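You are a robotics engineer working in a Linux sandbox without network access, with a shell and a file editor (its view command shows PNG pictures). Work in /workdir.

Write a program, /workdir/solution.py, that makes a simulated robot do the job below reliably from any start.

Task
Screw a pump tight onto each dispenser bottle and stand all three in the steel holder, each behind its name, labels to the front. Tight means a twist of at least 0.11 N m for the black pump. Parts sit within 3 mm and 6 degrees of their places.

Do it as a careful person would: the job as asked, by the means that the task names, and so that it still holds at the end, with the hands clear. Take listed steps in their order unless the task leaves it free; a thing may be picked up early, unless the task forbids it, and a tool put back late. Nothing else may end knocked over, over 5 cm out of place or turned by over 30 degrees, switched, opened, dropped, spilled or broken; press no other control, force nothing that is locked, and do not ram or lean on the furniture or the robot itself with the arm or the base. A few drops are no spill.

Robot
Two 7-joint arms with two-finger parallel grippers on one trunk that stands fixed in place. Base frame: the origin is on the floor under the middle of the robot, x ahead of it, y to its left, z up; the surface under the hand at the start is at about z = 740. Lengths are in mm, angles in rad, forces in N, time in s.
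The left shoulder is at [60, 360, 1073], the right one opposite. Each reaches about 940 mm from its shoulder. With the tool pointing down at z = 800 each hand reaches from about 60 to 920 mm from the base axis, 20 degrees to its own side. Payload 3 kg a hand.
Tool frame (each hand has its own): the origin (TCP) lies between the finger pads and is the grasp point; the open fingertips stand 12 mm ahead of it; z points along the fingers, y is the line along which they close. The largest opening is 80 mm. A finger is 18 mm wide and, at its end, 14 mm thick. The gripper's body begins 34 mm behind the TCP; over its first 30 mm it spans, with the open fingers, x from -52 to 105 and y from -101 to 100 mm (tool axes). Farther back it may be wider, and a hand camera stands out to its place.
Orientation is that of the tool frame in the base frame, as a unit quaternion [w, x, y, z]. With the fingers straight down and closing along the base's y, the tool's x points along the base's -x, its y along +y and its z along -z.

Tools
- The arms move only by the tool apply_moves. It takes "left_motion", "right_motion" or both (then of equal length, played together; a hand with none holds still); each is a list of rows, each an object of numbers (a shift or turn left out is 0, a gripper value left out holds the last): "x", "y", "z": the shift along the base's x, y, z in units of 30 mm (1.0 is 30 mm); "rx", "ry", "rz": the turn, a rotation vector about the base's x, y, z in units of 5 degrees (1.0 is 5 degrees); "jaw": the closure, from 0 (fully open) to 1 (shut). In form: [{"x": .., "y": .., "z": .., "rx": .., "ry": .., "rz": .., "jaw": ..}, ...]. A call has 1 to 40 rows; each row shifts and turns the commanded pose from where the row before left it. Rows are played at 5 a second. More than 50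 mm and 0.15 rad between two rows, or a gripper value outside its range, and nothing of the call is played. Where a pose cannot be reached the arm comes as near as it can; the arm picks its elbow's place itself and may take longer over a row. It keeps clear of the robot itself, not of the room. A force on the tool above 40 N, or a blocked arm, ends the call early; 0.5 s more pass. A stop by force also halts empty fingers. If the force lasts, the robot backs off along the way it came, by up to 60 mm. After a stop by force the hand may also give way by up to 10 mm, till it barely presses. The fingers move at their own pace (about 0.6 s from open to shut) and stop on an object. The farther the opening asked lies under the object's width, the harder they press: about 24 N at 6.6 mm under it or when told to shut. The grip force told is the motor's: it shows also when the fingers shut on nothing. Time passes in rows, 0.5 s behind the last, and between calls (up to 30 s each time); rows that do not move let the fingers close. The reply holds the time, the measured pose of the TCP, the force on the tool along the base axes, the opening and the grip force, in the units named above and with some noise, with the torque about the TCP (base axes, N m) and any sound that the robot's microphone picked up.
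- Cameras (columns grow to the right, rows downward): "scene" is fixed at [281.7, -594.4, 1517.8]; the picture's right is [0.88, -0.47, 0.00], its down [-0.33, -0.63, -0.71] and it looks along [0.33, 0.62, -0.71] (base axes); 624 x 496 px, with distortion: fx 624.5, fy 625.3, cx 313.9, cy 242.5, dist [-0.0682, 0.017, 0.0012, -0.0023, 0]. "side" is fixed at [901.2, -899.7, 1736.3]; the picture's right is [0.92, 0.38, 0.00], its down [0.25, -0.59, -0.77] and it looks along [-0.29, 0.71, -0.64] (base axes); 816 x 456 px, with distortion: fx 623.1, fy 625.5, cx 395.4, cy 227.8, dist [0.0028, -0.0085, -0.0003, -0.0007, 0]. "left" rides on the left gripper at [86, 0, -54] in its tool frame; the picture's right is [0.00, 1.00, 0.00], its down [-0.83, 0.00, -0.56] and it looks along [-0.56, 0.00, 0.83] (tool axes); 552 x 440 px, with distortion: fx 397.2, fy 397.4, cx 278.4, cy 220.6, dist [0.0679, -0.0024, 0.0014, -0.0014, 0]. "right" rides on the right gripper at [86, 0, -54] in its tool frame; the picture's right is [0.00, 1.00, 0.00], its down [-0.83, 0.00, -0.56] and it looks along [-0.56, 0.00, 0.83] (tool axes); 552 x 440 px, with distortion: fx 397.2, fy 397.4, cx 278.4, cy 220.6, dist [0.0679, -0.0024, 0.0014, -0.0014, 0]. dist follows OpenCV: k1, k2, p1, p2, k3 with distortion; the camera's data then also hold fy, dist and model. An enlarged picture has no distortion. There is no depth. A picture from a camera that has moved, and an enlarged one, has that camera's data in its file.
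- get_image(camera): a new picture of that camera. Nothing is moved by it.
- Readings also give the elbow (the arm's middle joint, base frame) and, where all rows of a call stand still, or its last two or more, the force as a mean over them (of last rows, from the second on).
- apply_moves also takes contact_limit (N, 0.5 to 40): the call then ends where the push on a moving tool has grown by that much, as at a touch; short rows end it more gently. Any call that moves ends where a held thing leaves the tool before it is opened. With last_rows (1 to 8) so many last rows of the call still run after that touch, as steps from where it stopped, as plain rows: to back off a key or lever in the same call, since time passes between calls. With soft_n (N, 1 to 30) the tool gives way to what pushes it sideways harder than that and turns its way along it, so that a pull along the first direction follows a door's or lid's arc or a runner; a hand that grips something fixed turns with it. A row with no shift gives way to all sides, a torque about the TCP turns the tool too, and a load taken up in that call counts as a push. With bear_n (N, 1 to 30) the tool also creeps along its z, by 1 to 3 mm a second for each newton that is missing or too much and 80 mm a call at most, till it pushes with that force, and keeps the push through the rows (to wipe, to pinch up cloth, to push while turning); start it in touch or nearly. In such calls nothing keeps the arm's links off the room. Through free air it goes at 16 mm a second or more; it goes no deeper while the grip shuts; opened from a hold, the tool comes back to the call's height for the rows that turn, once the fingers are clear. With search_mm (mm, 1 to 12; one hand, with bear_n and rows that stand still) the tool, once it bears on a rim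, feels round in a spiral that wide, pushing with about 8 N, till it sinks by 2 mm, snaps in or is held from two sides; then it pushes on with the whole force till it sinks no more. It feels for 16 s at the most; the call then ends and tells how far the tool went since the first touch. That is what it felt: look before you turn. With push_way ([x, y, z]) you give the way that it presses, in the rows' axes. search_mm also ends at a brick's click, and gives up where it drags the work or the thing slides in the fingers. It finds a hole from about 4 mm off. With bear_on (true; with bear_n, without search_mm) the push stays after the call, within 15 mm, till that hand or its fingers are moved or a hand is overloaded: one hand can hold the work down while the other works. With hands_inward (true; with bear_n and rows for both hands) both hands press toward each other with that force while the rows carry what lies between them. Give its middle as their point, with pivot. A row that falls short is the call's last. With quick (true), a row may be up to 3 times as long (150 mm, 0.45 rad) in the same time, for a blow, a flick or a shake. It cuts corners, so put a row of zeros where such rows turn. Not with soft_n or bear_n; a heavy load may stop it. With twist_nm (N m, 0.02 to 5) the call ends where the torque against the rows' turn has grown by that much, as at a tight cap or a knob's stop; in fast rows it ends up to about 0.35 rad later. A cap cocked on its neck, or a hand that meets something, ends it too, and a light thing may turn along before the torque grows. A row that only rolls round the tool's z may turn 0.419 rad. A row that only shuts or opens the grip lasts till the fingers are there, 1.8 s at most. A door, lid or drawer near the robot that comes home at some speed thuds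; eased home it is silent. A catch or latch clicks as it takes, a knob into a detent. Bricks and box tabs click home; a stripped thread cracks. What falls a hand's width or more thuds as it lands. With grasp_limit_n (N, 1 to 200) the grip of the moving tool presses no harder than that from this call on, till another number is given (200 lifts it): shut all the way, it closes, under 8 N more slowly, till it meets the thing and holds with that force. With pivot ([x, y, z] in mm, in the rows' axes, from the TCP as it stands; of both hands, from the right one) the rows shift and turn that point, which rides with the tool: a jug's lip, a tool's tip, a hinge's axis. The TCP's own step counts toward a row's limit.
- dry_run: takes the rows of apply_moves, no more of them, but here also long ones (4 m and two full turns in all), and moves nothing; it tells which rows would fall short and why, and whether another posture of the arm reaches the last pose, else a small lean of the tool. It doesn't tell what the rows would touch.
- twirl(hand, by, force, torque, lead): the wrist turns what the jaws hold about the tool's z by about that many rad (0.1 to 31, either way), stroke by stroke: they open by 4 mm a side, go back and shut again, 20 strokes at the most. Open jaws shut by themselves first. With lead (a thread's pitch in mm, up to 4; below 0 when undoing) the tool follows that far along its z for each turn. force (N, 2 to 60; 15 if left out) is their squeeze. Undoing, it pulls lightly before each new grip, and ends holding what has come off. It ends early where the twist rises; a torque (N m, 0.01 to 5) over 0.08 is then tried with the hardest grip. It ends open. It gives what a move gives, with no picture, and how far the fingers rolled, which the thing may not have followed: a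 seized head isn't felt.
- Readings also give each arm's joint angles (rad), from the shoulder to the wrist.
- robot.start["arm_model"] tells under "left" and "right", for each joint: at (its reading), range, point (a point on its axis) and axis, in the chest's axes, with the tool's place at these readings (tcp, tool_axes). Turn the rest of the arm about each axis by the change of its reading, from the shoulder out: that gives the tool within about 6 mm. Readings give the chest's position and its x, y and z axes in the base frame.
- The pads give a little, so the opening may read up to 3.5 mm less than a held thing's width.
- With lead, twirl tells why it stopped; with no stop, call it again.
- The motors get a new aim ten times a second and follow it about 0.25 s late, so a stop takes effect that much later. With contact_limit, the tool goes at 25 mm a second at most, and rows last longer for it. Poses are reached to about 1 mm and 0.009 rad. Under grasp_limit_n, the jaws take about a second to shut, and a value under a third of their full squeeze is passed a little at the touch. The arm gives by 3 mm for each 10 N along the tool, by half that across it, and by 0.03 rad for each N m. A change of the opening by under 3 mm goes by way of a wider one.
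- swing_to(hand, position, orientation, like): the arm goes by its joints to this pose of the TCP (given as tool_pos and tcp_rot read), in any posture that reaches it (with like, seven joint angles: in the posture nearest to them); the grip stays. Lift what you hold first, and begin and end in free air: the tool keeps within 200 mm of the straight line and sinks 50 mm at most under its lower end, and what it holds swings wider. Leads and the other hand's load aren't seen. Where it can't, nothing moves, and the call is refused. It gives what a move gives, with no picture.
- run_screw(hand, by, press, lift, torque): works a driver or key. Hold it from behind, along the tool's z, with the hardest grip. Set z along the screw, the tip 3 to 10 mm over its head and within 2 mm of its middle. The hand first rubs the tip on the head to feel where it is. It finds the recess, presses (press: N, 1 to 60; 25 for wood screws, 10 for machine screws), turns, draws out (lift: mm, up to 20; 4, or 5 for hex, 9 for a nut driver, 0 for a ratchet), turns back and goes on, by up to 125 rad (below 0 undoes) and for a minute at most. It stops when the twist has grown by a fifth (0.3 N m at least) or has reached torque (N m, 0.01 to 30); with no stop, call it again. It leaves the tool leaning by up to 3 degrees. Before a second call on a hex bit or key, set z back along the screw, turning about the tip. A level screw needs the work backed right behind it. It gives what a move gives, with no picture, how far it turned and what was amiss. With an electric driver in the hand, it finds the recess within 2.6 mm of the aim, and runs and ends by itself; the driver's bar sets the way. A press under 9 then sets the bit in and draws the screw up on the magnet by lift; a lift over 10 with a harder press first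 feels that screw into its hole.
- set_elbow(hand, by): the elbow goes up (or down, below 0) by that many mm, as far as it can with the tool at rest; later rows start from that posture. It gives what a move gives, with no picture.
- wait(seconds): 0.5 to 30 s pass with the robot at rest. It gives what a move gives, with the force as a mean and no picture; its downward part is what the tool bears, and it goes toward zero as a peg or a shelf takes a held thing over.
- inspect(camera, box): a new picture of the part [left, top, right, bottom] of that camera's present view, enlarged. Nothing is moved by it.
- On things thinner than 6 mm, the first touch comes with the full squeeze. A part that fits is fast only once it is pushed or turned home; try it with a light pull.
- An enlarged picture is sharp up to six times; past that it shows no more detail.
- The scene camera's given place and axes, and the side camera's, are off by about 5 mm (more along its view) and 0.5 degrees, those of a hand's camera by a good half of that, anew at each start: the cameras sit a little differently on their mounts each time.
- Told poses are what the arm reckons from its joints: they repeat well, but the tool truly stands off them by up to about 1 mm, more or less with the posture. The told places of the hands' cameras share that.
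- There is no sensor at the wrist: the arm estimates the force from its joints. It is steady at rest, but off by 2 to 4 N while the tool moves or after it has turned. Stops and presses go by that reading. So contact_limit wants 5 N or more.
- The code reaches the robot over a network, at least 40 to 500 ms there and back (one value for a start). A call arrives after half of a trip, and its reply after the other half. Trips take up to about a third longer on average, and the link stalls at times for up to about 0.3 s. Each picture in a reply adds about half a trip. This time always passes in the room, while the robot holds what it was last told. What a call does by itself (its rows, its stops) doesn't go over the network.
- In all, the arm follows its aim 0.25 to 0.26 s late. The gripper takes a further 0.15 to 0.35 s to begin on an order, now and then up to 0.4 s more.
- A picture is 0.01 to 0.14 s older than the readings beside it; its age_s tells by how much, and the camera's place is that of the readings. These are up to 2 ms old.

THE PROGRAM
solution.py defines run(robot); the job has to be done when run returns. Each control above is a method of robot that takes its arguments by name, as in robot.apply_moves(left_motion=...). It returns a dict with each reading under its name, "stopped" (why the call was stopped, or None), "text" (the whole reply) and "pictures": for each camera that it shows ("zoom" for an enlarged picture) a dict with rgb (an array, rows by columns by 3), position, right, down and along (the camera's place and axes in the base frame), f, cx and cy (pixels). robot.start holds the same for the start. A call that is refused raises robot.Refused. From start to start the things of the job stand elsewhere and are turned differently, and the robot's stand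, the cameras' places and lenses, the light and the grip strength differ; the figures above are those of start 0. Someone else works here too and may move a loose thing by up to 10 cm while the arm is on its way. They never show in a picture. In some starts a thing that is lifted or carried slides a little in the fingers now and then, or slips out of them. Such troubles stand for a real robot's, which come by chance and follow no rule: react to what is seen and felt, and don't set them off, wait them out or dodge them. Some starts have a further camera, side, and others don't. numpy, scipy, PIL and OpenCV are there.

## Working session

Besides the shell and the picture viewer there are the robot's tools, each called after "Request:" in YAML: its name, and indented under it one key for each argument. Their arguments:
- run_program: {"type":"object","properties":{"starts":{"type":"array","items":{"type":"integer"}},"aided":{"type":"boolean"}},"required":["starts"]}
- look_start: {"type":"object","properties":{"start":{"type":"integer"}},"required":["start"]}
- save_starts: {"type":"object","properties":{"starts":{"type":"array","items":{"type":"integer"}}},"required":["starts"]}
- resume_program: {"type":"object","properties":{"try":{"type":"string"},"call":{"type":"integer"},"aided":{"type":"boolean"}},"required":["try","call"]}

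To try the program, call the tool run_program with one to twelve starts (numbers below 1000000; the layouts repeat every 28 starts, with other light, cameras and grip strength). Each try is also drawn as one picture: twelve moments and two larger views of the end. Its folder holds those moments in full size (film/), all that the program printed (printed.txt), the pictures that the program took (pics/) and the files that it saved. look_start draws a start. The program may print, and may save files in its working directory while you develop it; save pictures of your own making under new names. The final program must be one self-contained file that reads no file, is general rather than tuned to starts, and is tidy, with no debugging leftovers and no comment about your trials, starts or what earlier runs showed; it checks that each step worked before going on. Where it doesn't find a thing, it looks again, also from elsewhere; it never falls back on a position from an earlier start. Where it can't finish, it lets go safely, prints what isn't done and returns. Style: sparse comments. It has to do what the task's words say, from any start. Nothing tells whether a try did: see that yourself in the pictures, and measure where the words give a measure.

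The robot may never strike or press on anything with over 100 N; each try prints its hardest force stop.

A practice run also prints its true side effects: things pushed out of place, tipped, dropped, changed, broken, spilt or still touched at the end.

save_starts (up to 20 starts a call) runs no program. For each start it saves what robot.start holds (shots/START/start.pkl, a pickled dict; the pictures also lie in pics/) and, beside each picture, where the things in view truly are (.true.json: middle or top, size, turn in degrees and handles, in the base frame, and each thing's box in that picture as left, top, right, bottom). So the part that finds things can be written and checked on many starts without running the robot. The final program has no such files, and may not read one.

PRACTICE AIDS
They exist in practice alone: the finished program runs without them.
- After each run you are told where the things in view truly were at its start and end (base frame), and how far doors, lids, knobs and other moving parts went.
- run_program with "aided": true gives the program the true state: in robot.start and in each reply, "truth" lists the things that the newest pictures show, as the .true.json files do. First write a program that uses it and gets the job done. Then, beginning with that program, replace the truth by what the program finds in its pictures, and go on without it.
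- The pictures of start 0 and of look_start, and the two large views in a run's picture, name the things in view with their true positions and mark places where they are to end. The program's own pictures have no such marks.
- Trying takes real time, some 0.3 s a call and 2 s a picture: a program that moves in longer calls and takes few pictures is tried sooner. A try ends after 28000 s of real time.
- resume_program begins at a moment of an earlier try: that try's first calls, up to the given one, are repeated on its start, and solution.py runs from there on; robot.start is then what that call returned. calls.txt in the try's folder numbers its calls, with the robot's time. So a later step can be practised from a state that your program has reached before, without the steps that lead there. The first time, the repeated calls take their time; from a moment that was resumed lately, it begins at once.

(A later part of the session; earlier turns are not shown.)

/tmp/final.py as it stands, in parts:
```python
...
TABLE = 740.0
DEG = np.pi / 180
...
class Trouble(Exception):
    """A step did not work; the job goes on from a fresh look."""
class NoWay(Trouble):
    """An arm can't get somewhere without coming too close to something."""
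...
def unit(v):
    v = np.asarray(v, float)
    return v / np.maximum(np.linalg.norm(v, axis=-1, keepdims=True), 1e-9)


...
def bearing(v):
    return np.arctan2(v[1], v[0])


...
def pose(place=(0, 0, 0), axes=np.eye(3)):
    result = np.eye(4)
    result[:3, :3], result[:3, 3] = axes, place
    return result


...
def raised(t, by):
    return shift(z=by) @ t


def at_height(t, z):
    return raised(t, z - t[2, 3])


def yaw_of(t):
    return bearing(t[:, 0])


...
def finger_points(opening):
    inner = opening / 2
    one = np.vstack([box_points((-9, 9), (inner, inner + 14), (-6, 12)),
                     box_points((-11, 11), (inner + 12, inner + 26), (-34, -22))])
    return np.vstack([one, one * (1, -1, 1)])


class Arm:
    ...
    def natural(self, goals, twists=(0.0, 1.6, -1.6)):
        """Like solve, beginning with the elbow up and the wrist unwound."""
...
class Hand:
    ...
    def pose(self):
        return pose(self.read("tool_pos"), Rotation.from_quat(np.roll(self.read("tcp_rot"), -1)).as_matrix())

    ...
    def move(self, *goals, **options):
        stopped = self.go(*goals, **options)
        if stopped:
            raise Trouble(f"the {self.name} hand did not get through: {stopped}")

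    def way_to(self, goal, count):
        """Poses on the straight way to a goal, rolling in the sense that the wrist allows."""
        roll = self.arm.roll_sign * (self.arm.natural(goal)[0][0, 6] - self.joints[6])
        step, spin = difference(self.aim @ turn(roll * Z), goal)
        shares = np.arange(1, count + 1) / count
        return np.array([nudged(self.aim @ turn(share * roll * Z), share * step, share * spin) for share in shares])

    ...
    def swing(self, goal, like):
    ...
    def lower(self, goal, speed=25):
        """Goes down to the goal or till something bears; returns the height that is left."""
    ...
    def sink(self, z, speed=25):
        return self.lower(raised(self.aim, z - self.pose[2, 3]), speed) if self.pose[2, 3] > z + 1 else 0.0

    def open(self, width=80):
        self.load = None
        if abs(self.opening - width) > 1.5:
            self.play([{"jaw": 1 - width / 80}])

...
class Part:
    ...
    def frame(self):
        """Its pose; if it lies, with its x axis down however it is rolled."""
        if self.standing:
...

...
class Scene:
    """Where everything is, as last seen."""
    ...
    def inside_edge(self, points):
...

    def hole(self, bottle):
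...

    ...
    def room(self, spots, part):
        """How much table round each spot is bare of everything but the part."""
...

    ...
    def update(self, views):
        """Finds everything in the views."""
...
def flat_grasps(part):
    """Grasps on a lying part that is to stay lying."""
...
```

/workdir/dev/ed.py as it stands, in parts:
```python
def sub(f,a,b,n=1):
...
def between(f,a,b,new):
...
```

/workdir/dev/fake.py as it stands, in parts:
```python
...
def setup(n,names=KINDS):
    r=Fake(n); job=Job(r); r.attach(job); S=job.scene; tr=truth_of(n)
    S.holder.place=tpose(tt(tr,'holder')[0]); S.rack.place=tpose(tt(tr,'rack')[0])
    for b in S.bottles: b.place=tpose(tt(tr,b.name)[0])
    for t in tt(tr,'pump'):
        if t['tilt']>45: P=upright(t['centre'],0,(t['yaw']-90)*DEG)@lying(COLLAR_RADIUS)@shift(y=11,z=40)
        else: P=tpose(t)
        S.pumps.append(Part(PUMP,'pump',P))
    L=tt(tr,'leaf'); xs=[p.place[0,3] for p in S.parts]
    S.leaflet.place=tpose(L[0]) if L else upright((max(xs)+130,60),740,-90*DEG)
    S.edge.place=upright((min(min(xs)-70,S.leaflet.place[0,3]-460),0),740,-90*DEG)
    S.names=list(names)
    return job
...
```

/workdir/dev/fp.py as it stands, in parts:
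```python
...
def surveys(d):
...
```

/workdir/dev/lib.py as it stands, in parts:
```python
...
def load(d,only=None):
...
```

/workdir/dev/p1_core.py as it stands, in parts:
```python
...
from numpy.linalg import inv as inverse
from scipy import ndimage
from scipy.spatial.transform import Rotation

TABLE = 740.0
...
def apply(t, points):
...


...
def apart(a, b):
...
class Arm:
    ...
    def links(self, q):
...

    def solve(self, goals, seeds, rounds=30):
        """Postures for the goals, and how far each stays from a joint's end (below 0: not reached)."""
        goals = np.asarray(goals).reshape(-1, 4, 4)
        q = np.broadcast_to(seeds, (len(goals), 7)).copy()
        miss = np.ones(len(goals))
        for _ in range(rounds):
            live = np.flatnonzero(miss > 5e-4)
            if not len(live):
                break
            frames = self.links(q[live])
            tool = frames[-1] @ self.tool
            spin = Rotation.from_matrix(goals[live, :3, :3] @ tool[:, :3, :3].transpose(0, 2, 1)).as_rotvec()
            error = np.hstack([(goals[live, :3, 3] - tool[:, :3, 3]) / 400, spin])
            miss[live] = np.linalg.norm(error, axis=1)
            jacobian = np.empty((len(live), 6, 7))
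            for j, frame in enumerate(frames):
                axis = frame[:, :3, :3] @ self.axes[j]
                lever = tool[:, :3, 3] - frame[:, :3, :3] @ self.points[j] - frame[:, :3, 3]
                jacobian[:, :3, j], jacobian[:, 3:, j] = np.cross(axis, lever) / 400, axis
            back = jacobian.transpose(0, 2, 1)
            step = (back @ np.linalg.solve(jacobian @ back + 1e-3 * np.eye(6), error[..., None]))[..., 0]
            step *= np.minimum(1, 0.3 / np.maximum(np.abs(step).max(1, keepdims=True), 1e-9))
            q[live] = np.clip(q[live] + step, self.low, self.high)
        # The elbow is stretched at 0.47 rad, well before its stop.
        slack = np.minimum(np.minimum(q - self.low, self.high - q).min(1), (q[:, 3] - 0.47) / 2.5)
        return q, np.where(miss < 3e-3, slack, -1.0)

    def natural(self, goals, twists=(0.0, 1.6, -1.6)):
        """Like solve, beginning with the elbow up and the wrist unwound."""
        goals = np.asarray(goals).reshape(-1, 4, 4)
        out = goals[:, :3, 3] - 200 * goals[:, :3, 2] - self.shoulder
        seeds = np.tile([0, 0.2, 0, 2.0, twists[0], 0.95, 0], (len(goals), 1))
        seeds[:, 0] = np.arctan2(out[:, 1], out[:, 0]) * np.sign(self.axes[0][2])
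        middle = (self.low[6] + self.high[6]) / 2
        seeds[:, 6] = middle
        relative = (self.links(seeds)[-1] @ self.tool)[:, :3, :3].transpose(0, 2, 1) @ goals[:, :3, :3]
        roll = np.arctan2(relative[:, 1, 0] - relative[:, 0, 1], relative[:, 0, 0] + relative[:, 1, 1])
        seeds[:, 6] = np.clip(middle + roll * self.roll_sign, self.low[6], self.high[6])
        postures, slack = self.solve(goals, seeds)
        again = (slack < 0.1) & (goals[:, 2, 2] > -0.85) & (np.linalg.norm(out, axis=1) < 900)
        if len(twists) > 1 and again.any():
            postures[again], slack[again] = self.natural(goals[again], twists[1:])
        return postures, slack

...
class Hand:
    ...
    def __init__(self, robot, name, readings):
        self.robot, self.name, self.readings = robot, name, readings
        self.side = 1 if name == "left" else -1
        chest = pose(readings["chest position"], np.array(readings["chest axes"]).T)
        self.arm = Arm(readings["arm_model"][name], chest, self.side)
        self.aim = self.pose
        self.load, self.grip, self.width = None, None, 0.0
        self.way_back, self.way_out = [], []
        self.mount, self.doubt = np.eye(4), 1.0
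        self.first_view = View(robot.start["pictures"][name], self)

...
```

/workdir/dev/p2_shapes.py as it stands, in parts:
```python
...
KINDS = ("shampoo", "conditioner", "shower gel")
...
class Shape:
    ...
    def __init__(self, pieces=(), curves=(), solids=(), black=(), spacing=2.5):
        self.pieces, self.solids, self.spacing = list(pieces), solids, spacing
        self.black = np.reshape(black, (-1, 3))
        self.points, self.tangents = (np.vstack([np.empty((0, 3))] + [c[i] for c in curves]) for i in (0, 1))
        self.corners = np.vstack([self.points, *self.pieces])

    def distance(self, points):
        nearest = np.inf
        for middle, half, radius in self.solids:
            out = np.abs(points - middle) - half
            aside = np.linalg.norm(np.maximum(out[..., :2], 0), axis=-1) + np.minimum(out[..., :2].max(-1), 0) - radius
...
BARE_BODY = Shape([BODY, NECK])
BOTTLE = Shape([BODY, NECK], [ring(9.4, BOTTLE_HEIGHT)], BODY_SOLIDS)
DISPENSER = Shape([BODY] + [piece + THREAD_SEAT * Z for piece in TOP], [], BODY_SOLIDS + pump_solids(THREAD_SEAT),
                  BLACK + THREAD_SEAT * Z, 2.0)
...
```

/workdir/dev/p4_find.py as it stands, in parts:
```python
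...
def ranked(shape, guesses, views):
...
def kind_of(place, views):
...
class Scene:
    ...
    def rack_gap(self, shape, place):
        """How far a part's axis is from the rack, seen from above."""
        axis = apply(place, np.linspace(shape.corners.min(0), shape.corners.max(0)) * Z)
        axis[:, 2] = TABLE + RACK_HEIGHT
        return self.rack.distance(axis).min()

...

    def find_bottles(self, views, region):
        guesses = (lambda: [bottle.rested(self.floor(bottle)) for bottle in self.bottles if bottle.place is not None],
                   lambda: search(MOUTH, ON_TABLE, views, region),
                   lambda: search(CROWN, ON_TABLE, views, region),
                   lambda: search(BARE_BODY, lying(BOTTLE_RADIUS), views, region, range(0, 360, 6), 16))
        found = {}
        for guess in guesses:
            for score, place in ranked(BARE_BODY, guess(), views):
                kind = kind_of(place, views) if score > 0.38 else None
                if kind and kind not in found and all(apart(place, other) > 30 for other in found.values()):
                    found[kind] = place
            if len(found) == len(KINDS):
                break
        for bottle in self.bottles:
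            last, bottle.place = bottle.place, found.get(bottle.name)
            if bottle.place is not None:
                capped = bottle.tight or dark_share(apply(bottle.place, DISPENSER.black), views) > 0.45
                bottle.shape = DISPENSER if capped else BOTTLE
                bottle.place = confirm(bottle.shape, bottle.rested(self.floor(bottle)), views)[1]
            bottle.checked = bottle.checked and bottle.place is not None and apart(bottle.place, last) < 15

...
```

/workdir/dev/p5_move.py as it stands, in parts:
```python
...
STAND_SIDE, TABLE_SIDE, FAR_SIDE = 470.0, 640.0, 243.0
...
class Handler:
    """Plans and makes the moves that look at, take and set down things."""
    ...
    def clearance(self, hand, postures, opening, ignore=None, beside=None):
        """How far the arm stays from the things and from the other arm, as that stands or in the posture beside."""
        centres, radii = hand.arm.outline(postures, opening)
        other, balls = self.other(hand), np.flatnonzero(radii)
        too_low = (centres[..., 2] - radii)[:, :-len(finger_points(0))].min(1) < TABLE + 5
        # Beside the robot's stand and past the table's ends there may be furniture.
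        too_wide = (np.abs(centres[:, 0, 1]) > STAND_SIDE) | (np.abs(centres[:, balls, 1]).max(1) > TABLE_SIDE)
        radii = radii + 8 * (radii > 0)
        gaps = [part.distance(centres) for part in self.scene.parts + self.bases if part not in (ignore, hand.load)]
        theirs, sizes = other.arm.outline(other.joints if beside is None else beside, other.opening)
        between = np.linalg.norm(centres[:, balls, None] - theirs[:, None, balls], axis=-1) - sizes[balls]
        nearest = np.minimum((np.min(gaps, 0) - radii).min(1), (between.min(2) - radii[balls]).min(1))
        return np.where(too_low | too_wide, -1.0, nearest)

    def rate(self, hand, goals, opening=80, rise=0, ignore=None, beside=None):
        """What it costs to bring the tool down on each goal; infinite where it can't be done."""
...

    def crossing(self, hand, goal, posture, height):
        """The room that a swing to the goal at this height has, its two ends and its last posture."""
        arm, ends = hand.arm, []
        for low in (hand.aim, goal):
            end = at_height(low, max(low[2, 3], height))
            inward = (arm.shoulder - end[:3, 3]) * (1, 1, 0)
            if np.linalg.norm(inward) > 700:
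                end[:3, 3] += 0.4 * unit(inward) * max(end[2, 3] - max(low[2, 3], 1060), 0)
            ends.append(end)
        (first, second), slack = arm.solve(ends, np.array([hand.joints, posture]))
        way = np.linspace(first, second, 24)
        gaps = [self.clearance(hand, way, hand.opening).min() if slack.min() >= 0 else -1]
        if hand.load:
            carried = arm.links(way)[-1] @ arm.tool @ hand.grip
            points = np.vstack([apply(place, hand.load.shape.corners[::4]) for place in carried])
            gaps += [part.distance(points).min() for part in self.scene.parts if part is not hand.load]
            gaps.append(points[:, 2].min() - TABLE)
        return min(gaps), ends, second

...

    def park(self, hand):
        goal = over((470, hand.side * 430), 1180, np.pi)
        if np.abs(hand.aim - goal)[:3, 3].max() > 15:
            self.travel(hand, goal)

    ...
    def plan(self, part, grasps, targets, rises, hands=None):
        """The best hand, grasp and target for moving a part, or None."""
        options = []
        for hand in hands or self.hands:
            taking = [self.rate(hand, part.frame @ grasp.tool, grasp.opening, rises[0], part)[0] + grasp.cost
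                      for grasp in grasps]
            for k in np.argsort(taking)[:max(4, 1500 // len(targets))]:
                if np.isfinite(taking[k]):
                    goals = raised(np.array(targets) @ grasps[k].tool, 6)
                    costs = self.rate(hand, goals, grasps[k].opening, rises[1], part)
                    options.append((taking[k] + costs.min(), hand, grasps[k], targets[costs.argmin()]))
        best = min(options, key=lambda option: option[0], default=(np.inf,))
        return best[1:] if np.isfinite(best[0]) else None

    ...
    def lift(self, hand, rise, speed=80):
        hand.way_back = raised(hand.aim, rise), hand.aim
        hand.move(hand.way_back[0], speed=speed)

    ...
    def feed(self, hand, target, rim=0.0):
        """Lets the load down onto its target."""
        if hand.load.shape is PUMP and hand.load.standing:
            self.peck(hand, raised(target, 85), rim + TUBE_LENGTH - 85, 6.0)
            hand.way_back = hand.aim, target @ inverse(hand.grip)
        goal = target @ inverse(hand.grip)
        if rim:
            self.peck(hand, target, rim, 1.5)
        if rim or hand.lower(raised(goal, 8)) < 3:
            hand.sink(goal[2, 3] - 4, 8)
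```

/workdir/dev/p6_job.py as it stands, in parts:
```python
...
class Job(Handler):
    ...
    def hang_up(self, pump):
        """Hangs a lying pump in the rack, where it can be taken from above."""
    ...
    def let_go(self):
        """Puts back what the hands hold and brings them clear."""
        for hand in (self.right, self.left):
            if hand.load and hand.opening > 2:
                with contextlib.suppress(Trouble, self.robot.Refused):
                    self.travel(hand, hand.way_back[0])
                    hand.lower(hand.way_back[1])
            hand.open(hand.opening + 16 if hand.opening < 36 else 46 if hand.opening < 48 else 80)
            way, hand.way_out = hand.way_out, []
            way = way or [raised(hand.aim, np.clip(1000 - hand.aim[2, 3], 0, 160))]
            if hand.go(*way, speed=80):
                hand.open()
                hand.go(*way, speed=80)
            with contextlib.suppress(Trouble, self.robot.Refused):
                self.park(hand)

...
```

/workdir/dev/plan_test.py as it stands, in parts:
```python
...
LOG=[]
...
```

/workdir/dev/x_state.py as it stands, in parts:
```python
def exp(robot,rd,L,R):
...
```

```bash
cd /workdir/dev; cat ed.py; cat > e.py <<'E'
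from ed import *
sub('p1_core.py','from scipy import ndimage\n','from scipy import ndimage\nfrom scipy.sparse.csgraph import dijkstra\n')
sub('p1_core.py','''    def solve(self, goals, seeds, rounds=30):''','''    def tools(self, q):
        return self.links(q)[-1] @ self.tool

    def solve(self, goals, seeds, rounds=30):''')
sub('p1_core.py','(self.links(seeds)[-1] @ self.tool)[:, :3, :3]','self.tools(seeds)[:, :3, :3]')
sub('p1_core.py','self.way_back, self.way_out = [], []','self.way_back, self.way_out = None, []')
sub('p2_shapes.py','''        self.corners = np.vstack([self.points, *self.pieces])
''','''        self.corners = np.vstack([self.points, *self.pieces])

    @property
    def axis(self):
        return np.linspace(self.corners.min(0), self.corners.max(0), 20) * Z
''')
sub('p4_find.py','apply(place, np.linspace(shape.corners.min(0), shape.corners.max(0)) * Z)','apply(place, shape.axis)')
between('p4_find.py','        found = {}\n        for guess in guesses:','            if bottle.place is not None:\n                capped','''        found, scores = {}, dict.fromkeys(KINDS, 0.0)
        for guess in guesses:
            for score, place in ranked(BARE_BODY, guess(), views):
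                kind = kind_of(place, views) if score > 0.38 and self.has_room(place, found.values()) else None
                if kind and score > scores[kind] + 0.15:
                    found[kind], scores[kind] = place, score
            if all(scores[bottle.name] > (0 if bottle.checked else 0.5) for bottle in self.bottles):
                break
        for bottle in self.bottles:
            last, bottle.place = bottle.place, found.get(bottle.name)
''')
sub('p4_find.py','''    def find_bottles(self''','''    def has_room(self, place, others):
        """Whether a bottle can be at a place without being inside something else."""
        fixtures = [self.rack, self.leaflet] + ([] if place[2, 2] > 0.8 else [self.holder])
        return (all(np.median(part.distance(apply(place, BOTTLE.axis))) > 14 for part in fixtures)
                and all(apart(place, other) > 30 for other in others))

    def find_bottles(self''')
E
python e.py; grep -n -A24 'def find_bottles' p4_find.py
```

```text
def sub(f,a,b,n=1):
    f='/workdir/dev/'+f; s=open(f).read(); assert s.count(a)>=1,(f,a); open(f,'w').write(s.replace(a,b) if n==0 else s.replace(a,b,n))
def between(f,a,b,new):
    f='/workdir/dev/'+f; s=open(f).read(); i=s.index(a); j=s.index(b,i) if b else len(s); open(f,'w').write(s[:i]+new+s[j:])
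264:    def find_bottles(self, views, region):
265-        guesses = (lambda: [bottle.rested(self.floor(bottle)) for bottle in self.bottles if bottle.place is not None],
266-                   lambda: search(MOUTH, ON_TABLE, views, region),
267-                   lambda: search(CROWN, ON_TABLE, views, region),
268-                   lambda: search(BARE_BODY, lying(BOTTLE_RADIUS), views, region, range(0, 360, 6), 16))
269-        found, scores = {}, dict.fromkeys(KINDS, 0.0)
270-        for guess in guesses:
271-            for score, place in ranked(BARE_BODY, guess(), views):
272-                kind = kind_of(place, views) if score > 0.38 and self.has_room(place, found.values()) else None
273-                if kind and score > scores[kind] + 0.15:
274-                    found[kind], scores[kind] = place, score
275-            if all(scores[bottle.name] > (0 if bottle.checked else 0.5) for bottle in self.bottles):
276-                break
277-        for bottle in self.bottles:
278-            last, bottle.place = bottle.place, found.get(bottle.name)
279-            if bottle.place is not None:
280-                capped = bottle.tight or dark_share(apply(bottle.place, DISPENSER.black), views) > 0.45
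281-                bottle.shape = DISPENSER if capped else BOTTLE
282-                bottle.place = confirm(bottle.shape, bottle.rested(self.floor(bottle)), views)[1]
283-            bottle.checked = bottle.checked and bottle.place is not None and apart(bottle.place, last) < 15
284-
285-    def find_pumps(self, views, region, places):
286-        wanted = sum(bottle.shape is BOTTLE for bottle in self.bottles)
287-        for view in views:
288-            view.blank(self.rack.place, RACK_FRAME)
```

```bash
cd /workdir/dev; cat > e.py <<'E'
from ed import *
between('p5_move.py','        too_low = (centres','        radii = radii + 8','''        headroom = (centres[..., 2] - radii)[:, :-len(finger_points(0))].min(1) - TABLE - 5
        # Beside the robot's stand and past the table's ends there may be furniture.
        widths = np.abs(centres[:, balls, 1])
        bounds = np.min([headroom, STAND_SIDE - widths[:, 0], TABLE_SIDE - widths.max(1)], 0)
''')
sub('p5_move.py','return np.where(too_low | too_wide, -1.0, nearest)','return np.minimum(nearest, np.where(bounds < 0, bounds / 10, np.inf))')
between('p5_move.py','    def crossing(self','    def park(self','''    def leeway(self, hand, postures):
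        """How far the arm and its load stay from everything in each posture."""
        gaps = [self.clearance(hand, postures, hand.opening)]
        if hand.load:
            outline = np.vstack([hand.load.shape.corners[::4], hand.load.shape.axis])
            points = np.array([apply(tool @ hand.grip, outline) for tool in hand.arm.tools(postures)])
            gaps += [part.distance(points).min(1) for part in self.scene.parts if part is not hand.load]
            gaps.append(points[..., 2].min(1) - TABLE)
        return np.min(gaps, 0)

    def hazard(self, hand, postures, least):
        """What a moment in each posture costs: a load that slips out should land softly on bare table."""
        gaps = self.leeway(hand, postures)
        costs = np.where(gaps > least, 0.04 + np.exp(1 - gaps / 5), np.inf)
        if hand.load:
            middles = apply(hand.grip, hand.load.shape.axis.mean(0)).tolist() + [1]
            middles = (hand.arm.tools(postures) @ middles)[:, :3]
            scatter, middles[:, 2] = 15 + 0.3 * np.abs(middles[:, 2] - TABLE), TABLE
            costs += 3 * np.exp(-self.scene.inside_edge(middles) / scatter)
            costs += scatter / 300 * np.exp(-self.scene.room(middles, hand.load) / scatter)
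        return costs

    def detour(self, hand, last):
        """The postures on the least hazardous way to the last one, out of many that are drawn by lot."""
        arm, chance, ends, count = hand.arm, self.chance, np.array([hand.joints, last]), 900
        seeds = ends[0] + chance.uniform(-0.3, 1.3, (count, 1)).clip(0, 1) * (ends[1] - ends[0])
        spots = np.vstack([arm.tools(ends)[:, :3, 3], (650, hand.side * 200, 800 if hand.load else 1150)])
        goals = arm.tools(seeds)
        goals[:, :3, 3] = chance.dirichlet([0.5] * 3, count) @ spots + chance.normal(0, 50, (count, 3))
        postures, slack = arm.solve(goals, seeds)
        nodes, least = np.vstack([ends, postures[slack > 0.08]]), min(self.leeway(hand, ends[:1])[0] - 1, 2)
        hazards, lengths = self.hazard(hand, nodes, least), 0.3 + np.abs(nodes[:, None] - nodes).max(2)
        costs, known = np.where(lengths < 1.5, lengths * (hazards[:, None] + hazards) / 2, np.inf), set()
        for _ in range(300):
            before, way = dijkstra(costs, indices=0, return_predecessors=True)[1], [1]
            if before[1] < 0:
                break
            while way[0]:
                way.insert(0, before[way[0]])
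            if known >= set(zip(way, way[1:])):
                return nodes[way[1:-1]]
            for a, b in set(zip(way, way[1:])) - known:
                costs[a, b] = lengths[a, b] * self.hazard(hand, np.linspace(nodes[a], nodes[b], 20), least).mean()
                known.add((a, b))
        raise NoWay(f"there is no free way for the {hand.name} hand")

    def crossing(self, hand, goal, posture, height):
        """The room that a swing to the goal at this height has, its two ends and its last posture."""
        arm, ends = hand.arm, []
        for low in (hand.aim, goal):
            end = at_height(low, max(low[2, 3], height))
            inward = (arm.shoulder - end[:3, 3]) * (1, 1, 0)
            if np.linalg.norm(inward) > 700:
                end[:3, 3] += 0.4 * unit(inward) * max(end[2, 3] - max(low[2, 3], 1060), 0)
            ends.append(end)
        (first, second), slack = arm.solve(ends, np.array([hand.joints, posture]))
        gap = self.leeway(hand, np.linspace(first, second, 24)).min() if slack.min() > 0.02 else -1
        return gap, ends, second

    def travel(self, hand, goal):
        """Brings the tool to the goal, over or round whatever stands between."""
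        start = hand.aim
        if apart(start, goal) < 20 and start[:3, 2] @ goal[:3, 2] > 0.95:
            return hand.move(*hand.way_to(goal, 3) if start[:3, 0] @ goal[:3, 0] < 0.9 else [goal])
        (posture,), (slack,) = hand.arm.natural(goal)
        if slack < 0.02:
            raise Trouble(f"the {hand.name} hand can't reach there")
        options = []
        for height in range(900, 1300, 40):
            if not options or options[-1][0] < 25:
                options.append(self.crossing(hand, goal, posture, height))
        gap, (first, last), like = max(options, key=lambda option: option[0])
        if hand.load or gap < 3:
            for between in self.detour(hand, posture):
                hand.swing(hand.arm.tools(between[None])[0], between)
            return hand.swing(goal, posture)
        if first[2, 3] > start[2, 3]:
            hand.move(at_height(start, min(first[2, 3], max(start[2, 3], 1060))), first)
        hand.swing(last, like)
        if last[2, 3] > goal[2, 3]:
            hand.move(at_height(goal, min(last[2, 3], max(goal[2, 3], 1060))), goal)

''')
sub('p5_move.py','''                    costs = self.rate(hand, goals, grasps[k].opening, rises[1], part)
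''','''                    costs = self.rate(hand, goals, grasps[k].opening, rises[1], part)
                    costs += 2 * rises[1] / self.scene.inside_edge(goals[:, :3, 3])
''')
sub('p6_job.py','''                    self.travel(hand, hand.way_back[0])
                    hand.lower(hand.way_back[1])
''','''                    self.travel(hand, hand.way_back[0])
                hand.sink(hand.way_back[1])
''')
sub('p5_move.py','hand.way_back = raised(hand.aim, rise), hand.aim\n','hand.way_back = raised(hand.aim, rise), hand.pose[2, 3]\n')
sub('p5_move.py','hand.way_back = hand.aim, target @ inverse(hand.grip)','hand.way_back = hand.aim, (target @ inverse(hand.grip))[2, 3]')
sub('fake.py','''    S.names=list(names)''','''    f=f'/workdir/dev/edges/edge{n}.pkl'
    if os.path.exists(f): S.edge.place,S.leaflet.place=pickle.load(open(f,'rb'))
    S.names=list(names)''')
E
python e.py; ls edges | tr '\n' ' '; ls -d ../runs/026_* ../runs/025_* | tr '\n' ' '
cat > hang_test.py <<'E'
from plan_test import *
_d=Handler.detour
def d(s,h,last):
    t=time.time(); w=_d(s,h,last); q=np.vstack([h.joints,w,last]); P=h.arm.tools(q)
    full=np.vstack([np.linspace(a,b,20) for a,b in zip(q,q[1:])]); F=h.arm.tools(full)[:,:3,3]
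    LOG.append(f'\n    {"L" if h.load else "-"} {time.time()-t:.1f}s gap{s.leeway(h,full).min():.0f} dq{np.abs(np.diff(q,axis=0)).max(1).sum():.1f} '+' '.join(f'({p[0,3]:.0f},{p[1,3]:.0f},{p[2,3]-740:.0f} e{s.scene.inside_edge(p[:3,3]):.0f})' for p in P))
    return w
Handler.detour=d
if __name__=='__main__':
  for n in map(int,sys.argv[1:]):
    job=setup(n); LOG.clear(); S=job.scene
    S.pumps=[p for p in S.pumps if not p.standing]
    if not S.pumps: continue
    for b in sorted(S.bottles,key=lambda b:b.place[1,3])[:2]: b.shape=DISPENSER; b.place=S.hole(b)
    for h in job.hands: job.park(h)
    for k in range(3):
        try:
            if not S.pumps[0].standing: job.hang_up(S.pumps[0])
            for h in job.hands: job.park(h)
        except Trouble as e: LOG.append('!'+str(e)); job.let_go()
    print(n,S.pumps[0].standing,' '.join(LOG),flush=True)
E
export OMP_NUM_THREADS=1 OPENBLAS_NUM_THREADS=1; python hang_test.py 0 1 2 3 4 5 12 15
```

```text
a.txt b.txt edge0.pkl edge1.pkl edge10.pkl edge11.pkl edge12.pkl edge13.pkl edge14.pkl edge15.pkl edge16.pkl edge17.pkl edge18.pkl edge2.pkl edge20.pkl edge21.pkl edge23.pkl edge24.pkl edge25.pkl edge27.pkl edge3.pkl edge4.pkl edge5.pkl edge7.pkl edge8.pkl edge9.pkl ../runs/025_start0 ../runs/025_start13 ../runs/025_start15 ../runs/025_start2 ../runs/025_start22 ../runs/025_start26 ../runs/025_start4 ../runs/025_start5 ../runs/025_start7 ../runs/026_start0 ../runs/026_start1 ../runs/026_start11 ../runs/026_start19 ../runs/026_start2 ../runs/026_start22 ../runs/026_start26 ../runs/026_start3 ../runs/026_start4 ../runs/026_start5 ../runs/026_start6 ../runs/026_start9 0 True pumR90 
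    L 3.7s gap9 dq2.2 (637,-33,69 e270) (628,-51,127 e261) (658,-52,220 e291) (656,-193,298 e290)
2 False pum- pum- pum- pumR110 !there is no free way for the right hand pum- pum- pum- pumR110 !there is no free way for the right hand pum- pum- pum- pumR110 !there is no free way for the right hand
3 True pumR75 
    L 3.1s gap12 dq2.4 (482,-302,69 e165) (454,-354,51 e137) (603,-370,79 e286) (626,-367,136 e309) (671,-139,250 e354) (551,-56,299 e234)
4 True pumR65 
    L 2.1s gap21 dq2.2 (567,-424,69 e244) (563,-484,63 e240) (640,-442,126 e318) (698,-369,291 e376) (578,-179,299 e255) 
    - 4.7s gap31 dq2.1 (470,430,440 e148) (209,70,399 e-113) (127,-127,473 e-195) 
    - 3.2s gap22 dq2.0 (127,-127,473 e-195) (261,108,437 e-61) (470,430,440 e148)
5 True pumR65 
    L 2.1s gap17 dq2.9 (735,-443,69 e411) (724,-495,64 e400) (840,-418,98 e516) (758,-415,233 e434) (662,-353,299 e338)
12 True pumR75 
    L 1.6s gap19 dq3.1 (680,-31,69 e261) (767,-70,96 e347) (784,-70,140 e364) (804,-146,237 e385) (725,-297,299 e305)
15 False pum- pum- pum- pum- pum- pum- pum- LAID pum- pum- pum- pum- pum- pum- pum- LAID pum- pum- pum- pum- pum- pum- pum- LAID
```

```bash
cd /workdir/dev; export OMP_NUM_THREADS=1 OPENBLAS_NUM_THREADS=1; cat > t.py <<'E'
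from hang_test import *
for n in (15,2):
    job=setup(n); S=job.scene; p=[p for p in S.pumps if not p.standing][0]; S.pumps=[p]
    for h in job.hands: job.park(h)
    print(n,p.place[:3,3],bearing(p.place[:,2])/DEG,S.rack.place[:3,3],yaw_of(S.rack.place)/DEG,S.edge.place[0,3])
    for g in flat_grasps(p):
        G=p.frame@g.tool
        if g.tool[2,3]<-70: print(f'{g.tool[2,3]:.0f}',G[:3,2],G[:2,0],why(job,job.right,G,opening=g.opening,ignore=p))
E
python t.py
```

```text
15 [ 442.24 -324.58  755.65] 19.0 [ 367. -204.  740.] -66.0 223.1229867479692
-85 [ 0. -0. -1.] [0.95 0.33] slack 0.08 q[ 0.03  0.27 -0.    2.95 -0.   -0.08 -3.45] rack:-2 low:7
-86 [ 0.32  0.11 -0.94] [0.89 0.31] slack -1.00 q[-0.45  0.52  0.34  3.04  0.   -0.58 -3.65] rack:12 low:-12 stand:37
-87 [ 0.54  0.19 -0.82] [0.77 0.27] slack -1.00 q[-0.53  0.28  0.42  2.86 -2.86  0.54 -0.17] rack:-6 low:1
-83 [-0.54 -0.19 -0.82] [-0.77 -0.27] slack 0.46 q[ 0.13  0.37 -0.04  2.58 -0.18  0.8  -0.08] rack:-44 low:4
-84 [-0.32 -0.11 -0.94] [-0.89 -0.31] slack 0.28 q[ 0.09  0.27 -0.05  2.76 -0.19  0.46 -0.1 ] rack:-30 low:5
-85 [ 0. -0. -1.] [-0.95 -0.33] slack 0.08 q[ 0.03  0.27 -0.    2.96 -0.   -0.08 -0.31] rack:-2 low:7
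-86 [ 0.32  0.11 -0.94] [-0.89 -0.31] slack 0.22 q[ 0.31  0.3  -0.18  2.72  2.64  0.25 -2.82] rack:11 low:5
-87 [ 0.54  0.19 -0.82] [-0.77 -0.27] slack 0.11 q[ 0.18  0.25 -0.17  2.86  2.75  0.59 -3.05] rack:12 low:-4
-110 [ 0. -0. -1.] [0.95 0.33] slack 0.02 q[-0.    0.26 -0.    3.02 -0.   -0.14 -3.47] rack:18 low:7
-111 [ 0.32  0.11 -0.94] [0.89 0.31] slack -1.00 q[ 2.19  1.55 -0.9   3.04  2.57  1.38 -3.65] rack:-10 low:0
-112 [ 0.54  0.19 -0.82] [0.77 0.27] slack 0.12 q[-0.16  0.23  0.07  2.92  2.75  0.61 -0.03] rack:19 low:4
-108 [-0.54 -0.19 -0.82] [-0.77 -0.27] slack 0.39 q[ 0.11  0.33 -0.04  2.65 -0.2   0.76 -0.08] rack:-46 low:4
-109 [-0.32 -0.11 -0.94] [-0.89 -0.31] slack 0.21 q[ 0.07  0.24 -0.05  2.83 -0.24  0.42 -0.09] rack:-21 low:5
-110 [ 0. -0. -1.] [-0.95 -0.33] slack 0.02 q[-0.    0.26 -0.    3.02 -0.   -0.14 -0.33] rack:18 low:7
-111 [ 0.32  0.11 -0.94] [-0.89 -0.31] slack 0.22 q[ 0.38  0.27 -0.26  2.79  2.64  0.29 -2.84] rack:32 low:5
-112 [ 0.54  0.19 -0.82] [-0.77 -0.27] slack 0.11 q[ 0.15  0.23 -0.19  2.92  2.73  0.63 -3.08] rack:32 low:-4
2 [ 419.24 -341.07  755.65] 84.0 [ 466. -252.  740.] -98.0 323.29189354779345
-85 [ 0.  0. -1.] [0.1  0.99] slack 0.24 q[-0.18  0.31  0.    2.8   0.    0.03  1.49] rack:-4 low:7
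-86 [ 0.04  0.34 -0.94] [0.1  0.93] slack 0.36 q[-0.48  0.33  0.28  2.68  0.96  0.32  0.51] rack:-4 low:5
-87 [ 0.06  0.57 -0.82] [0.09 0.81] slack 0.43 q[-0.58  0.37  0.22  2.61  1.02  0.61  0.33] rack:14 low:4 stand:21
-83 [-0.06 -0.57 -0.82] [-0.09 -0.81] slack 0.41 q[ 0.23  0.36 -0.25  2.63 -1.2   0.56 -0.32] rack:-44 low:4
-84 [-0.04 -0.34 -0.94] [-0.1  -0.93] slack 0.35 q[ 0.15  0.33 -0.33  2.68 -1.12  0.27 -0.53] rack:-22 low:5
-85 [ 0. -0. -1.] [-0.1  -0.99] slack 0.24 q[-0.18  0.31  0.    2.8   0.    0.03 -1.65] rack:22 low:7
-86 [ 0.04  0.34 -0.94] [-0.1  -0.93] slack 0.36 q[-0.48  0.33  0.28  2.68  0.96  0.32 -2.63] low:5
-87 [ 0.06  0.57 -0.82] [-0.09 -0.81] slack 0.43 q[-0.58  0.37  0.22  2.61  1.02  0.61 -2.81] low:-4 stand:21
-110 [ 0.  0. -1.] [0.1  0.99] slack 0.24 q[-0.25  0.32  0.    2.79  0.    0.03  1.42] rack:-4 low:7
-111 [ 0.04  0.34 -0.94] [0.1  0.93] slack 0.37 q[-0.54  0.33  0.25  2.67  0.89  0.34  0.51] rack:14 low:5 stand:36
-112 [ 0.06  0.57 -0.82] [0.09 0.81] slack 0.45 q[-0.64  0.38  0.21  2.59  0.95  0.63  0.34] rack:39 low:4 stand:9
-108 [-0.06 -0.57 -0.82] [-0.09 -0.81] slack 0.40 q[ 0.17  0.36 -0.27  2.63 -1.27  0.54 -0.32] rack:-32 low:4
-109 [-0.04 -0.34 -0.94] [-0.1  -0.93] slack 0.36 q[ 0.09  0.34 -0.35  2.68 -1.18  0.25 -0.54] rack:2 low:5
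-110 [ 0. -0. -1.] [-0.1  -0.99] slack 0.24 q[-0.25  0.32  0.    2.79  0.    0.03 -1.72] low:7
-111 [ 0.04  0.34 -0.94] [-0.1  -0.93] slack 0.37 q[-0.54  0.33  0.25  2.67  0.89  0.34 -2.63] low:5 stand:36
-112 [ 0.06  0.57 -0.82] [-0.09 -0.81] slack 0.45 q[-0.64  0.38  0.21  2.59  0.95  0.63 -2.8 ] low:-4 stand:9
```

```bash
cd /workdir/dev; export OMP_NUM_THREADS=1 OPENBLAS_NUM_THREADS=1; cat > t.py <<'E'
from hang_test import *
_h=Handler.hazard; N=[0]
def hz(s,h,q,l):
    r=_h(s,h,q,l); N[0]+=1
    if len(q)>20: print('nodes',len(q),np.isfinite(r).sum(),r[:2],l,q[:2],h.load,h.arm.tools(q[:2])[:,:3,3]); N[0]=0
    return r
Handler.hazard=hz
for n in (2,):
    job=setup(n); S=job.scene; p=[p for p in S.pumps if not p.standing][0]; S.pumps=[p]
    for b in sorted(S.bottles,key=lambda b:b.place[1,3])[:2]: b.shape=DISPENSER; b.place=S.hole(b)
    for h in job.hands: job.park(h)
    try: job.hang_up(p)
    except Trouble as e: print(e,N)
E
python t.py
```

```text
nodes 892 396 [0.98 0.04] 2 [[-0.17  0.06  0.1   2.86  1.03  0.4  -2.53]
 [-0.16  0.7   0.04  1.71  0.15  1.05 -2.75]] <lib.Part object at 0x7f44768488c0> [[ 376.47 -380.93  808.94]
 [ 664.03 -412.16  811.94]]
there is no free way for the right hand [477]
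```

```bash
cd /workdir/dev; export OMP_NUM_THREADS=1 OPENBLAS_NUM_THREADS=1; cat > e.py <<'E'
from ed import *
between('p5_move.py','        costs, known = np.where(lengths','        raise NoWay(f"there is no free way','''        costs = np.where(lengths < 1.5, lengths * (hazards[:, None] + hazards) / 2, np.inf)
        known = np.zeros(costs.shape, bool)
        # Only the swings of the best way so far are worked out; the guesses for the others count for less and less.
        for doubt in np.geomspace(1, 1e4, 400):
            before, way = dijkstra(costs * np.where(known, 1, doubt), indices=0, return_predecessors=True)[1], [1]
            if before[1] < 0:
                break
            while way[0]:
                way.insert(0, before[way[0]])
            if known[way[:-1], way[1:]].all():
                return nodes[way[1:-1]]
            for a, b in zip(way, way[1:]):
                if not known[a, b]:
                    costs[a, b] = lengths[a, b] * self.hazard(hand, np.linspace(nodes[a], nodes[b], 20), least).mean()
                    known[a, b] = True
''')
E
python e.py; cat > t2.py <<'E'
from fp import *
for k in (6,19,22,26):
    n,get=surveys(f'/workdir/runs/026_start{k}'); S=Scene(); S.update(get(0)); pickle.dump((S.edge.place,S.leaflet.place),open(f'edges/edge{k}.pkl','wb'))
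E
python t2.py; (python hang_test.py 2 6 7 8 9 10 11 13 14 16 > a.txt &); python hang_test.py 17 18 19 20 21 22 23 24 25 26 27; sleep 20; cat a.txt
```

```text
18 True pumR65 
    L 2.7s gap15 dq2.6 (617,-379,69 e354) (637,-447,100 e373) (693,-407,136 e430) (735,-290,201 e471) (601,-262,299 e338)
19 True pumR90 
    L 3.0s gap10 dq2.9 (671,-413,69 e250) (732,-423,77 e312) (650,-295,156 e230) (687,-387,232 e266) (755,-288,298 e335)
21 False pum- pumR90 !there is no free way for the right hand 
    L 1.2s gap12 dq0.1 (678,138,69 e309) (699,102,69 e330) pum- pumR90 !there is no free way for the right hand 
    L 1.2s gap12 dq0.1 (678,138,69 e309) (699,102,69 e330) pum- pumR90 
    L 13.7s gap2 dq1.3 (678,138,69 e309) (684,134,106 e315) (666,133,164 e296) (774,-246,147 e404) (762,-286,102 e392) (684,-343,72 e314) LAID
22 False pum- pumR90 !there is no free way for the right hand 
    L 1.7s gap18 dq0.3 (804,-310,69 e383) (762,-310,69 e341) pum- pumR90 !there is no free way for the right hand 
    L 1.7s gap18 dq0.3 (804,-310,69 e383) (762,-310,69 e341) pum- pumR90 !there is no free way for the right hand 
    L 1.7s gap18 dq0.3 (804,-310,69 e383) (762,-310,69 e341)
23 True pumR65 
    L 4.8s gap7 dq2.5 (632,-77,69 e215) (564,-69,70 e148) (575,-90,67 e158) (606,-79,146 e189) (797,-183,169 e380) (845,-222,164 e429) (721,-346,299 e304)
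24 True pumR45 
    L 13.8s gap2 dq2.7 (451,-7,68 e128) (429,-16,56 e106) (371,6,41 e48) (507,-100,194 e184) (548,-141,185 e224) (609,-223,151 e286) (655,-244,121 e332) (645,-167,128 e322) (578,-157,198 e255) (472,-131,300 e149)
26 True pum- pumR125 !there is no free way for the right hand 
    L 1.8s gap4 dq0.2 (447,167,69 e179) (423,153,85 e155) (426,131,69 e158) pum- pumR125 
    L 25.7s gap3 dq2.9 (447,167,69 e179) (439,191,119 e171) (461,-14,187 e193) (513,-158,163 e245) (587,-250,119 e319) (645,-260,95 e377) (579,-317,72 e311) LAID pumR75 
    L 2.3s gap9 dq2.1 (498,-260,72 e230) (590,-289,107 e322) (542,-294,209 e274) (528,-79,299 e260)
2 True pum- pum- pum- pumR110 
    L 18.0s gap10 dq1.5 (376,-381,69 e53) (390,-424,47 e66) (433,-537,75 e110) (569,-413,45 e246) (664,-412,72 e341) LAID pumR90 
    L 1.3s gap5 dq2.0 (606,-371,72 e282) (602,-313,136 e279) (565,-329,168 e241) (469,-252,298 e146)
7 True pum- pumR110 
    L 2.4s gap20 dq1.5 (436,-447,69 e220) (544,-482,42 e328) (732,-413,72 e516) LAID pumR90 
    L 1.1s gap11 dq2.0 (632,-344,72 e416) (698,-285,97 e482) (613,-345,204 e397) (483,-335,298 e267)
8 True pumR65 
    L 1.6s gap6 dq3.3 (486,-419,69 e167) (590,-313,61 e271) (587,-406,83 e268) (639,-303,160 e320) (583,-191,175 e264) (474,-155,299 e154)
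9 True pumR65 
    L 2.1s gap9 dq3.2 (452,-468,69 e232) (499,-515,61 e279) (644,-334,90 e423) (574,-437,158 e354) (517,-207,192 e296) (414,-343,299 e193)
11 True pumR55 
    L 3.0s gap13 dq2.5 (545,-183,69 e324) (515,-184,91 e294) (572,-141,109 e351) (577,-173,186 e356) (526,-226,285 e305) (504,-342,300 e284)
13 True pumR65 
    L 4.5s gap7 dq4.0 (594,-437,69 e320) (631,-491,55 e357) (624,-455,151 e350) (673,-312,177 e399) (676,-346,95 e402) (697,-385,103 e423) (676,-418,148 e401) (665,-355,173 e390) (565,-331,299 e291)
14 True pumR55 
    L 2.7s gap4 dq2.9 (606,-409,69 e241) (563,-421,50 e198) (482,-403,44 e117) (575,-466,66 e210) (577,-385,149 e212) (590,-398,183 e225) (657,-299,300 e292)
16 True pumR65 
    L 1.9s gap8 dq4.4 (638,-391,69 e270) (657,-486,85 e289) (600,-510,119 e232) (696,-433,71 e328) (764,-295,86 e397) (743,-386,171 e376) (693,-343,179 e326) (596,-293,299 e228)
```

```bash
cd /workdir/dev; export OMP_NUM_THREADS=1 OPENBLAS_NUM_THREADS=1; cat > e.py <<'E'
from ed import *
sub('p5_move.py','0.04 + np.exp(1 - gaps / 5)','0.06 + np.exp(2.5 - gaps / 6)')
sub('p5_move.py','''(650, hand.side * 200, 800 if hand.load else 1150)])''','''(620, hand.side * 150, 800 if hand.load else 1100)])''')
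sub('p5_move.py','''chance.normal(0, 50, (count, 3))
''','''chance.normal(0, (60, 60, 20), (count, 3))
        goals[:, 2, 3] += 260 * chance.random(count) ** 3
''')
sub('p5_move.py','last]), 900','last]), 1200')
E
python e.py; (python hang_test.py 2 7 8 13 14 16 > a.txt &); python hang_test.py 21 22 23 24 26; sleep 20; cat a.txt
```

```text
21 True pum- pumR90 
    L 4.9s gap12 dq1.5 (678,138,69 e309) (683,138,161 e313) (795,-132,212 e426) (821,-305,92 e451) (684,-343,72 e314) LAID pumR90 
    L 2.5s gap23 dq2.0 (606,-289,72 e236) (654,-364,96 e284) (742,-218,290 e372) (628,8,298 e258)
22 False pum- pumR90 !there is no free way for the right hand 
    L 1.9s gap21 dq0.3 (804,-310,69 e383) (789,-340,67 e367) (762,-310,69 e341) pum- pumR90 !there is no free way for the right hand 
    L 2.0s gap21 dq0.3 (804,-310,69 e383) (799,-337,70 e377) (762,-310,69 e341) pum- pumR90 !there is no free way for the right hand 
    L 1.9s gap21 dq0.3 (804,-310,69 e383) (797,-351,93 e375) (762,-310,69 e341)
23 True pumR65 
    L 3.5s gap10 dq1.9 (632,-77,69 e215) (624,-61,77 e207) (543,-80,87 e127) (638,-52,94 e222) (799,-184,264 e382) (721,-346,299 e304)
24 True pumR45 
    L 14.2s gap4 dq2.6 (451,-7,68 e128) (427,12,102 e104) (557,-44,253 e234) (599,-120,185 e276) (687,-164,133 e363) (609,-248,196 e285) (472,-131,300 e149)
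26 True pum- pumR125 
    L 4.7s gap6 dq2.3 (447,167,69 e179) (457,138,173 e189) (595,39,238 e327) (624,-260,132 e356) (642,-299,105 e374) (579,-317,72 e311) LAID pumR75 
    L 3.3s gap15 dq2.0 (498,-260,72 e230) (669,-235,141 e401) (596,-204,211 e328) (574,-193,261 e306) (528,-79,299 e260)
2 True pum- pum- pum- pumR110 
    L 23.1s gap3 dq2.1 (376,-381,69 e53) (400,-416,46 e77) (479,-499,91 e156) (612,-404,90 e289) (592,-466,62 e269) (578,-461,75 e255) (567,-473,95 e243) (664,-412,72 e341) LAID pumR90 
    L 2.1s gap8 dq2.0 (606,-371,72 e282) (603,-344,133 e280) (562,-370,197 e239) (469,-252,298 e146)
7 True pum- pumR110 
    L 2.9s gap20 dq1.5 (436,-447,69 e220) (503,-505,73 e286) (732,-413,72 e516) LAID pumR90 
    L 2.3s gap20 dq2.1 (632,-344,72 e416) (646,-281,141 e430) (641,-350,267 e425) (483,-335,298 e267)
8 True pumR65 
    L 1.9s gap14 dq3.3 (486,-419,69 e167) (524,-412,73 e205) (617,-394,95 e298) (567,-324,85 e248) (633,-216,179 e313) (474,-155,299 e154)
13 True pumR65 
    L 2.9s gap15 dq4.0 (594,-437,69 e320) (626,-442,104 e351) (591,-505,124 e317) (651,-507,178 e376) (676,-437,101 e402) (683,-343,93 e409) (640,-437,174 e366) (640,-225,293 e367) (565,-331,299 e291)
14 True pumR55 
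    L 2.9s gap13 dq3.2 (606,-409,69 e241) (559,-498,69 e193) (510,-447,56 e144) (614,-432,88 e248) (596,-393,149 e230) (584,-429,248 e219) (657,-299,300 e292)
16 True pumR65 
    L 3.0s gap9 dq4.2 (638,-391,69 e270) (660,-398,90 e292) (680,-453,89 e313) (569,-522,131 e201) (663,-455,101 e296) (732,-216,152 e365) (691,-253,233 e323) (596,-293,299 e228)
```

```bash
cd /workdir/dev; export OMP_NUM_THREADS=1 OPENBLAS_NUM_THREADS=1; cat > t.py <<'E'
from hang_test import *
_h=Handler.hazard; N=[0]
def hz(s,h,q,l):
    r=_h(s,h,q,l); N[0]+=1
    if len(q)>20:
        print('nodes',len(q),np.isfinite(r).sum(),r[:2],l,h.arm.tools(q[:2])[:,:3,3]); N[0]=0
        for k in (0,1): print('  ',why(s,h,q=q[k:k+1],opening=h.opening))
    return r
Handler.hazard=hz
for n in (22,24):
    job=setup(n); S=job.scene; p=[p for p in S.pumps if not p.standing][0]; S.pumps=[p]
    print(p.place[:3,3],bearing(p.place[:,2])/DEG,S.rack.place[:3,3],yaw_of(S.rack.place)/DEG)
    for b in sorted(S.bottles,key=lambda b:b.place[1,3])[:2]: b.shape=DISPENSER; b.place=S.hole(b)
    for h in job.hands: job.park(h)
    try: job.hang_up(p)
    except Trouble as e: print(e,N)
E
python t.py
```

```text
[ 668.91 -368.53  755.65] -148.0 [ 625. -231.  740.] -65.0
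nodes 1112 504 [0.36 0.09] 2 [[ 804.19 -310.23  809.15]
 [ 650.67  111.57  812.15]]
   slack 9.00 q[ 0.07  0.95 -0.    1.29  0.    0.9  -0.49] 
   slack 9.00 q[0.67 0.99 0.   1.22 0.   0.94 1.28] 
there is no free way for the right hand [447]
[441.1  -49.06 755.65] 155.00000000000003 [ 453. -193.  740.] -105.0
nodes 1193 805 [3.   1.11] 2 [[ 450.79   -7.42  808.12]
 [ 471.97 -131.45 1040.47]]
   slack 9.00 q[ 1.17  0.47 -0.29  2.27 -1.28  0.67 -0.64] holde:18 showe:9
   slack 9.00 q[ 0.22  0.12  0.07  2.02  0.53  1.59 -2.49] 
```

```bash
cd /workdir/dev; export OMP_NUM_THREADS=1 OPENBLAS_NUM_THREADS=1; cat > e.py <<'E'
from ed import *
between('p5_move.py','        hazards, lengths = self.hazard','            if before[1] < 0:','''        hazards, lengths = self.hazard(hand, nodes, least), 0.3 + np.abs(nodes[:, None] - nodes).max(2)
        costs, known = lengths * (hazards[:, None] + hazards) / 2, np.zeros(lengths.shape, bool)
        places = arm.tools(nodes)[:, :3, 3]
        spans = (np.linalg.norm(places[:, None] - places, axis=2) / 250) ** 2 + (lengths / 1.2) ** 2
        costs[spans > 3] = np.inf
        # Only the swings of the best way so far are worked out; long ones that are not are trusted less and less.
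        for doubt in np.geomspace(0.1, 1e3, 300):
            guesses = np.where(known, costs, costs * (1 + doubt * spans))
            before, way = dijkstra(guesses, indices=0, return_predecessors=True)[1], [1]
''')
E
python e.py; (python hang_test.py 2 7 8 13 14 16 > a.txt &); python hang_test.py 21 22 23 24 26; sleep 10; cat a.txt
```

```text
21 True pum- pumR90 
    L 3.7s gap12 dq1.2 (678,138,69 e309) (714,73,199 e345) (780,-176,160 e410) (684,-343,72 e314) LAID pumR90 
    L 3.2s gap17 dq2.6 (606,-289,72 e236) (732,-271,120 e362) (771,-168,175 e401) (723,-97,246 e353) (628,8,298 e258)
22 True pum- pumR90 
    L 14.2s gap21 dq2.5 (804,-310,69 e383) (809,-324,140 e388) (816,-195,216 e394) (842,-209,178 e420) (817,-154,102 e395) (803,-173,213 e381) (782,-85,239 e360) (731,67,213 e309) (705,94,120 e283) (651,112,72 e229) LAID pumR65 
    L 4.7s gap20 dq2.2 (551,181,72 e129) (599,135,121 e177) (700,-117,226 e278) (784,-207,160 e363) (767,-190,253 e346) (652,-293,299 e231)
23 True pumR65 
    L 3.6s gap10 dq2.2 (632,-77,69 e215) (588,-68,88 e171) (637,-18,117 e221) (779,-146,184 e362) (827,-240,284 e411) (721,-346,299 e304)
24 True pumR45 
    L 12.4s gap9 dq2.7 (451,-7,68 e128) (393,23,67 e71) (399,30,124 e76) (519,-20,218 e197) (608,-91,171 e285) (592,-185,143 e269) (684,-228,181 e360) (579,-249,220 e256) (472,-131,300 e149)
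26 True pum- pumR125 
    L 6.3s gap11 dq2.2 (447,167,69 e179) (430,167,122 e162) (550,83,287 e282) (637,-146,157 e369) (665,-323,100 e397) (579,-317,72 e311) LAID pumR75 
    L 3.8s gap18 dq2.0 (498,-260,72 e230) (565,-296,96 e297) (567,-273,153 e299) (597,-226,253 e329) (528,-79,299 e260)
2 True pum- pum- pum- pumR110 
    L 8.8s gap11 dq1.6 (376,-381,69 e53) (377,-408,106 e54) (387,-516,83 e64) (531,-450,71 e208) (664,-412,72 e341) LAID pumR90 
    L 2.0s gap15 dq2.0 (606,-371,72 e282) (610,-425,135 e287) (608,-367,147 e285) (578,-257,242 e255) (469,-252,298 e146)
7 True pum- pumR110 
    L 2.4s gap28 dq1.6 (436,-447,69 e220) (393,-520,72 e177) (667,-365,66 e451) (732,-413,72 e516) LAID pumR90 
    L 3.1s gap21 dq2.0 (632,-344,72 e416) (636,-396,143 e420) (556,-480,173 e340) (535,-388,281 e319) (483,-335,298 e267)
8 True pumR65 
    L 2.1s gap22 dq3.3 (486,-419,69 e167) (528,-418,73 e209) (595,-411,75 e276) (601,-326,114 e281) (585,-237,171 e265) (596,-243,267 e276) (474,-155,299 e154)
13 True pumR65 
    L 3.0s gap15 dq4.1 (594,-437,69 e320) (607,-483,76 e333) (665,-534,209 e391) (682,-468,90 e407) (695,-351,120 e421) (676,-382,187 e402) (663,-254,274 e389) (565,-331,299 e291)
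14 True pumR55 
    L 6.0s gap19 dq3.3 (606,-409,69 e241) (543,-471,66 e178) (563,-476,155 e198) (586,-468,113 e221) (689,-400,198 e324) (668,-414,275 e303) (657,-299,300 e292)
16 True pumR65 
    L 3.9s gap9 dq4.3 (638,-391,69 e270) (632,-467,105 e265) (709,-474,123 e341) (690,-448,110 e322) (720,-344,91 e353) (681,-374,140 e314) (676,-169,279 e309) (596,-293,299 e228)
```

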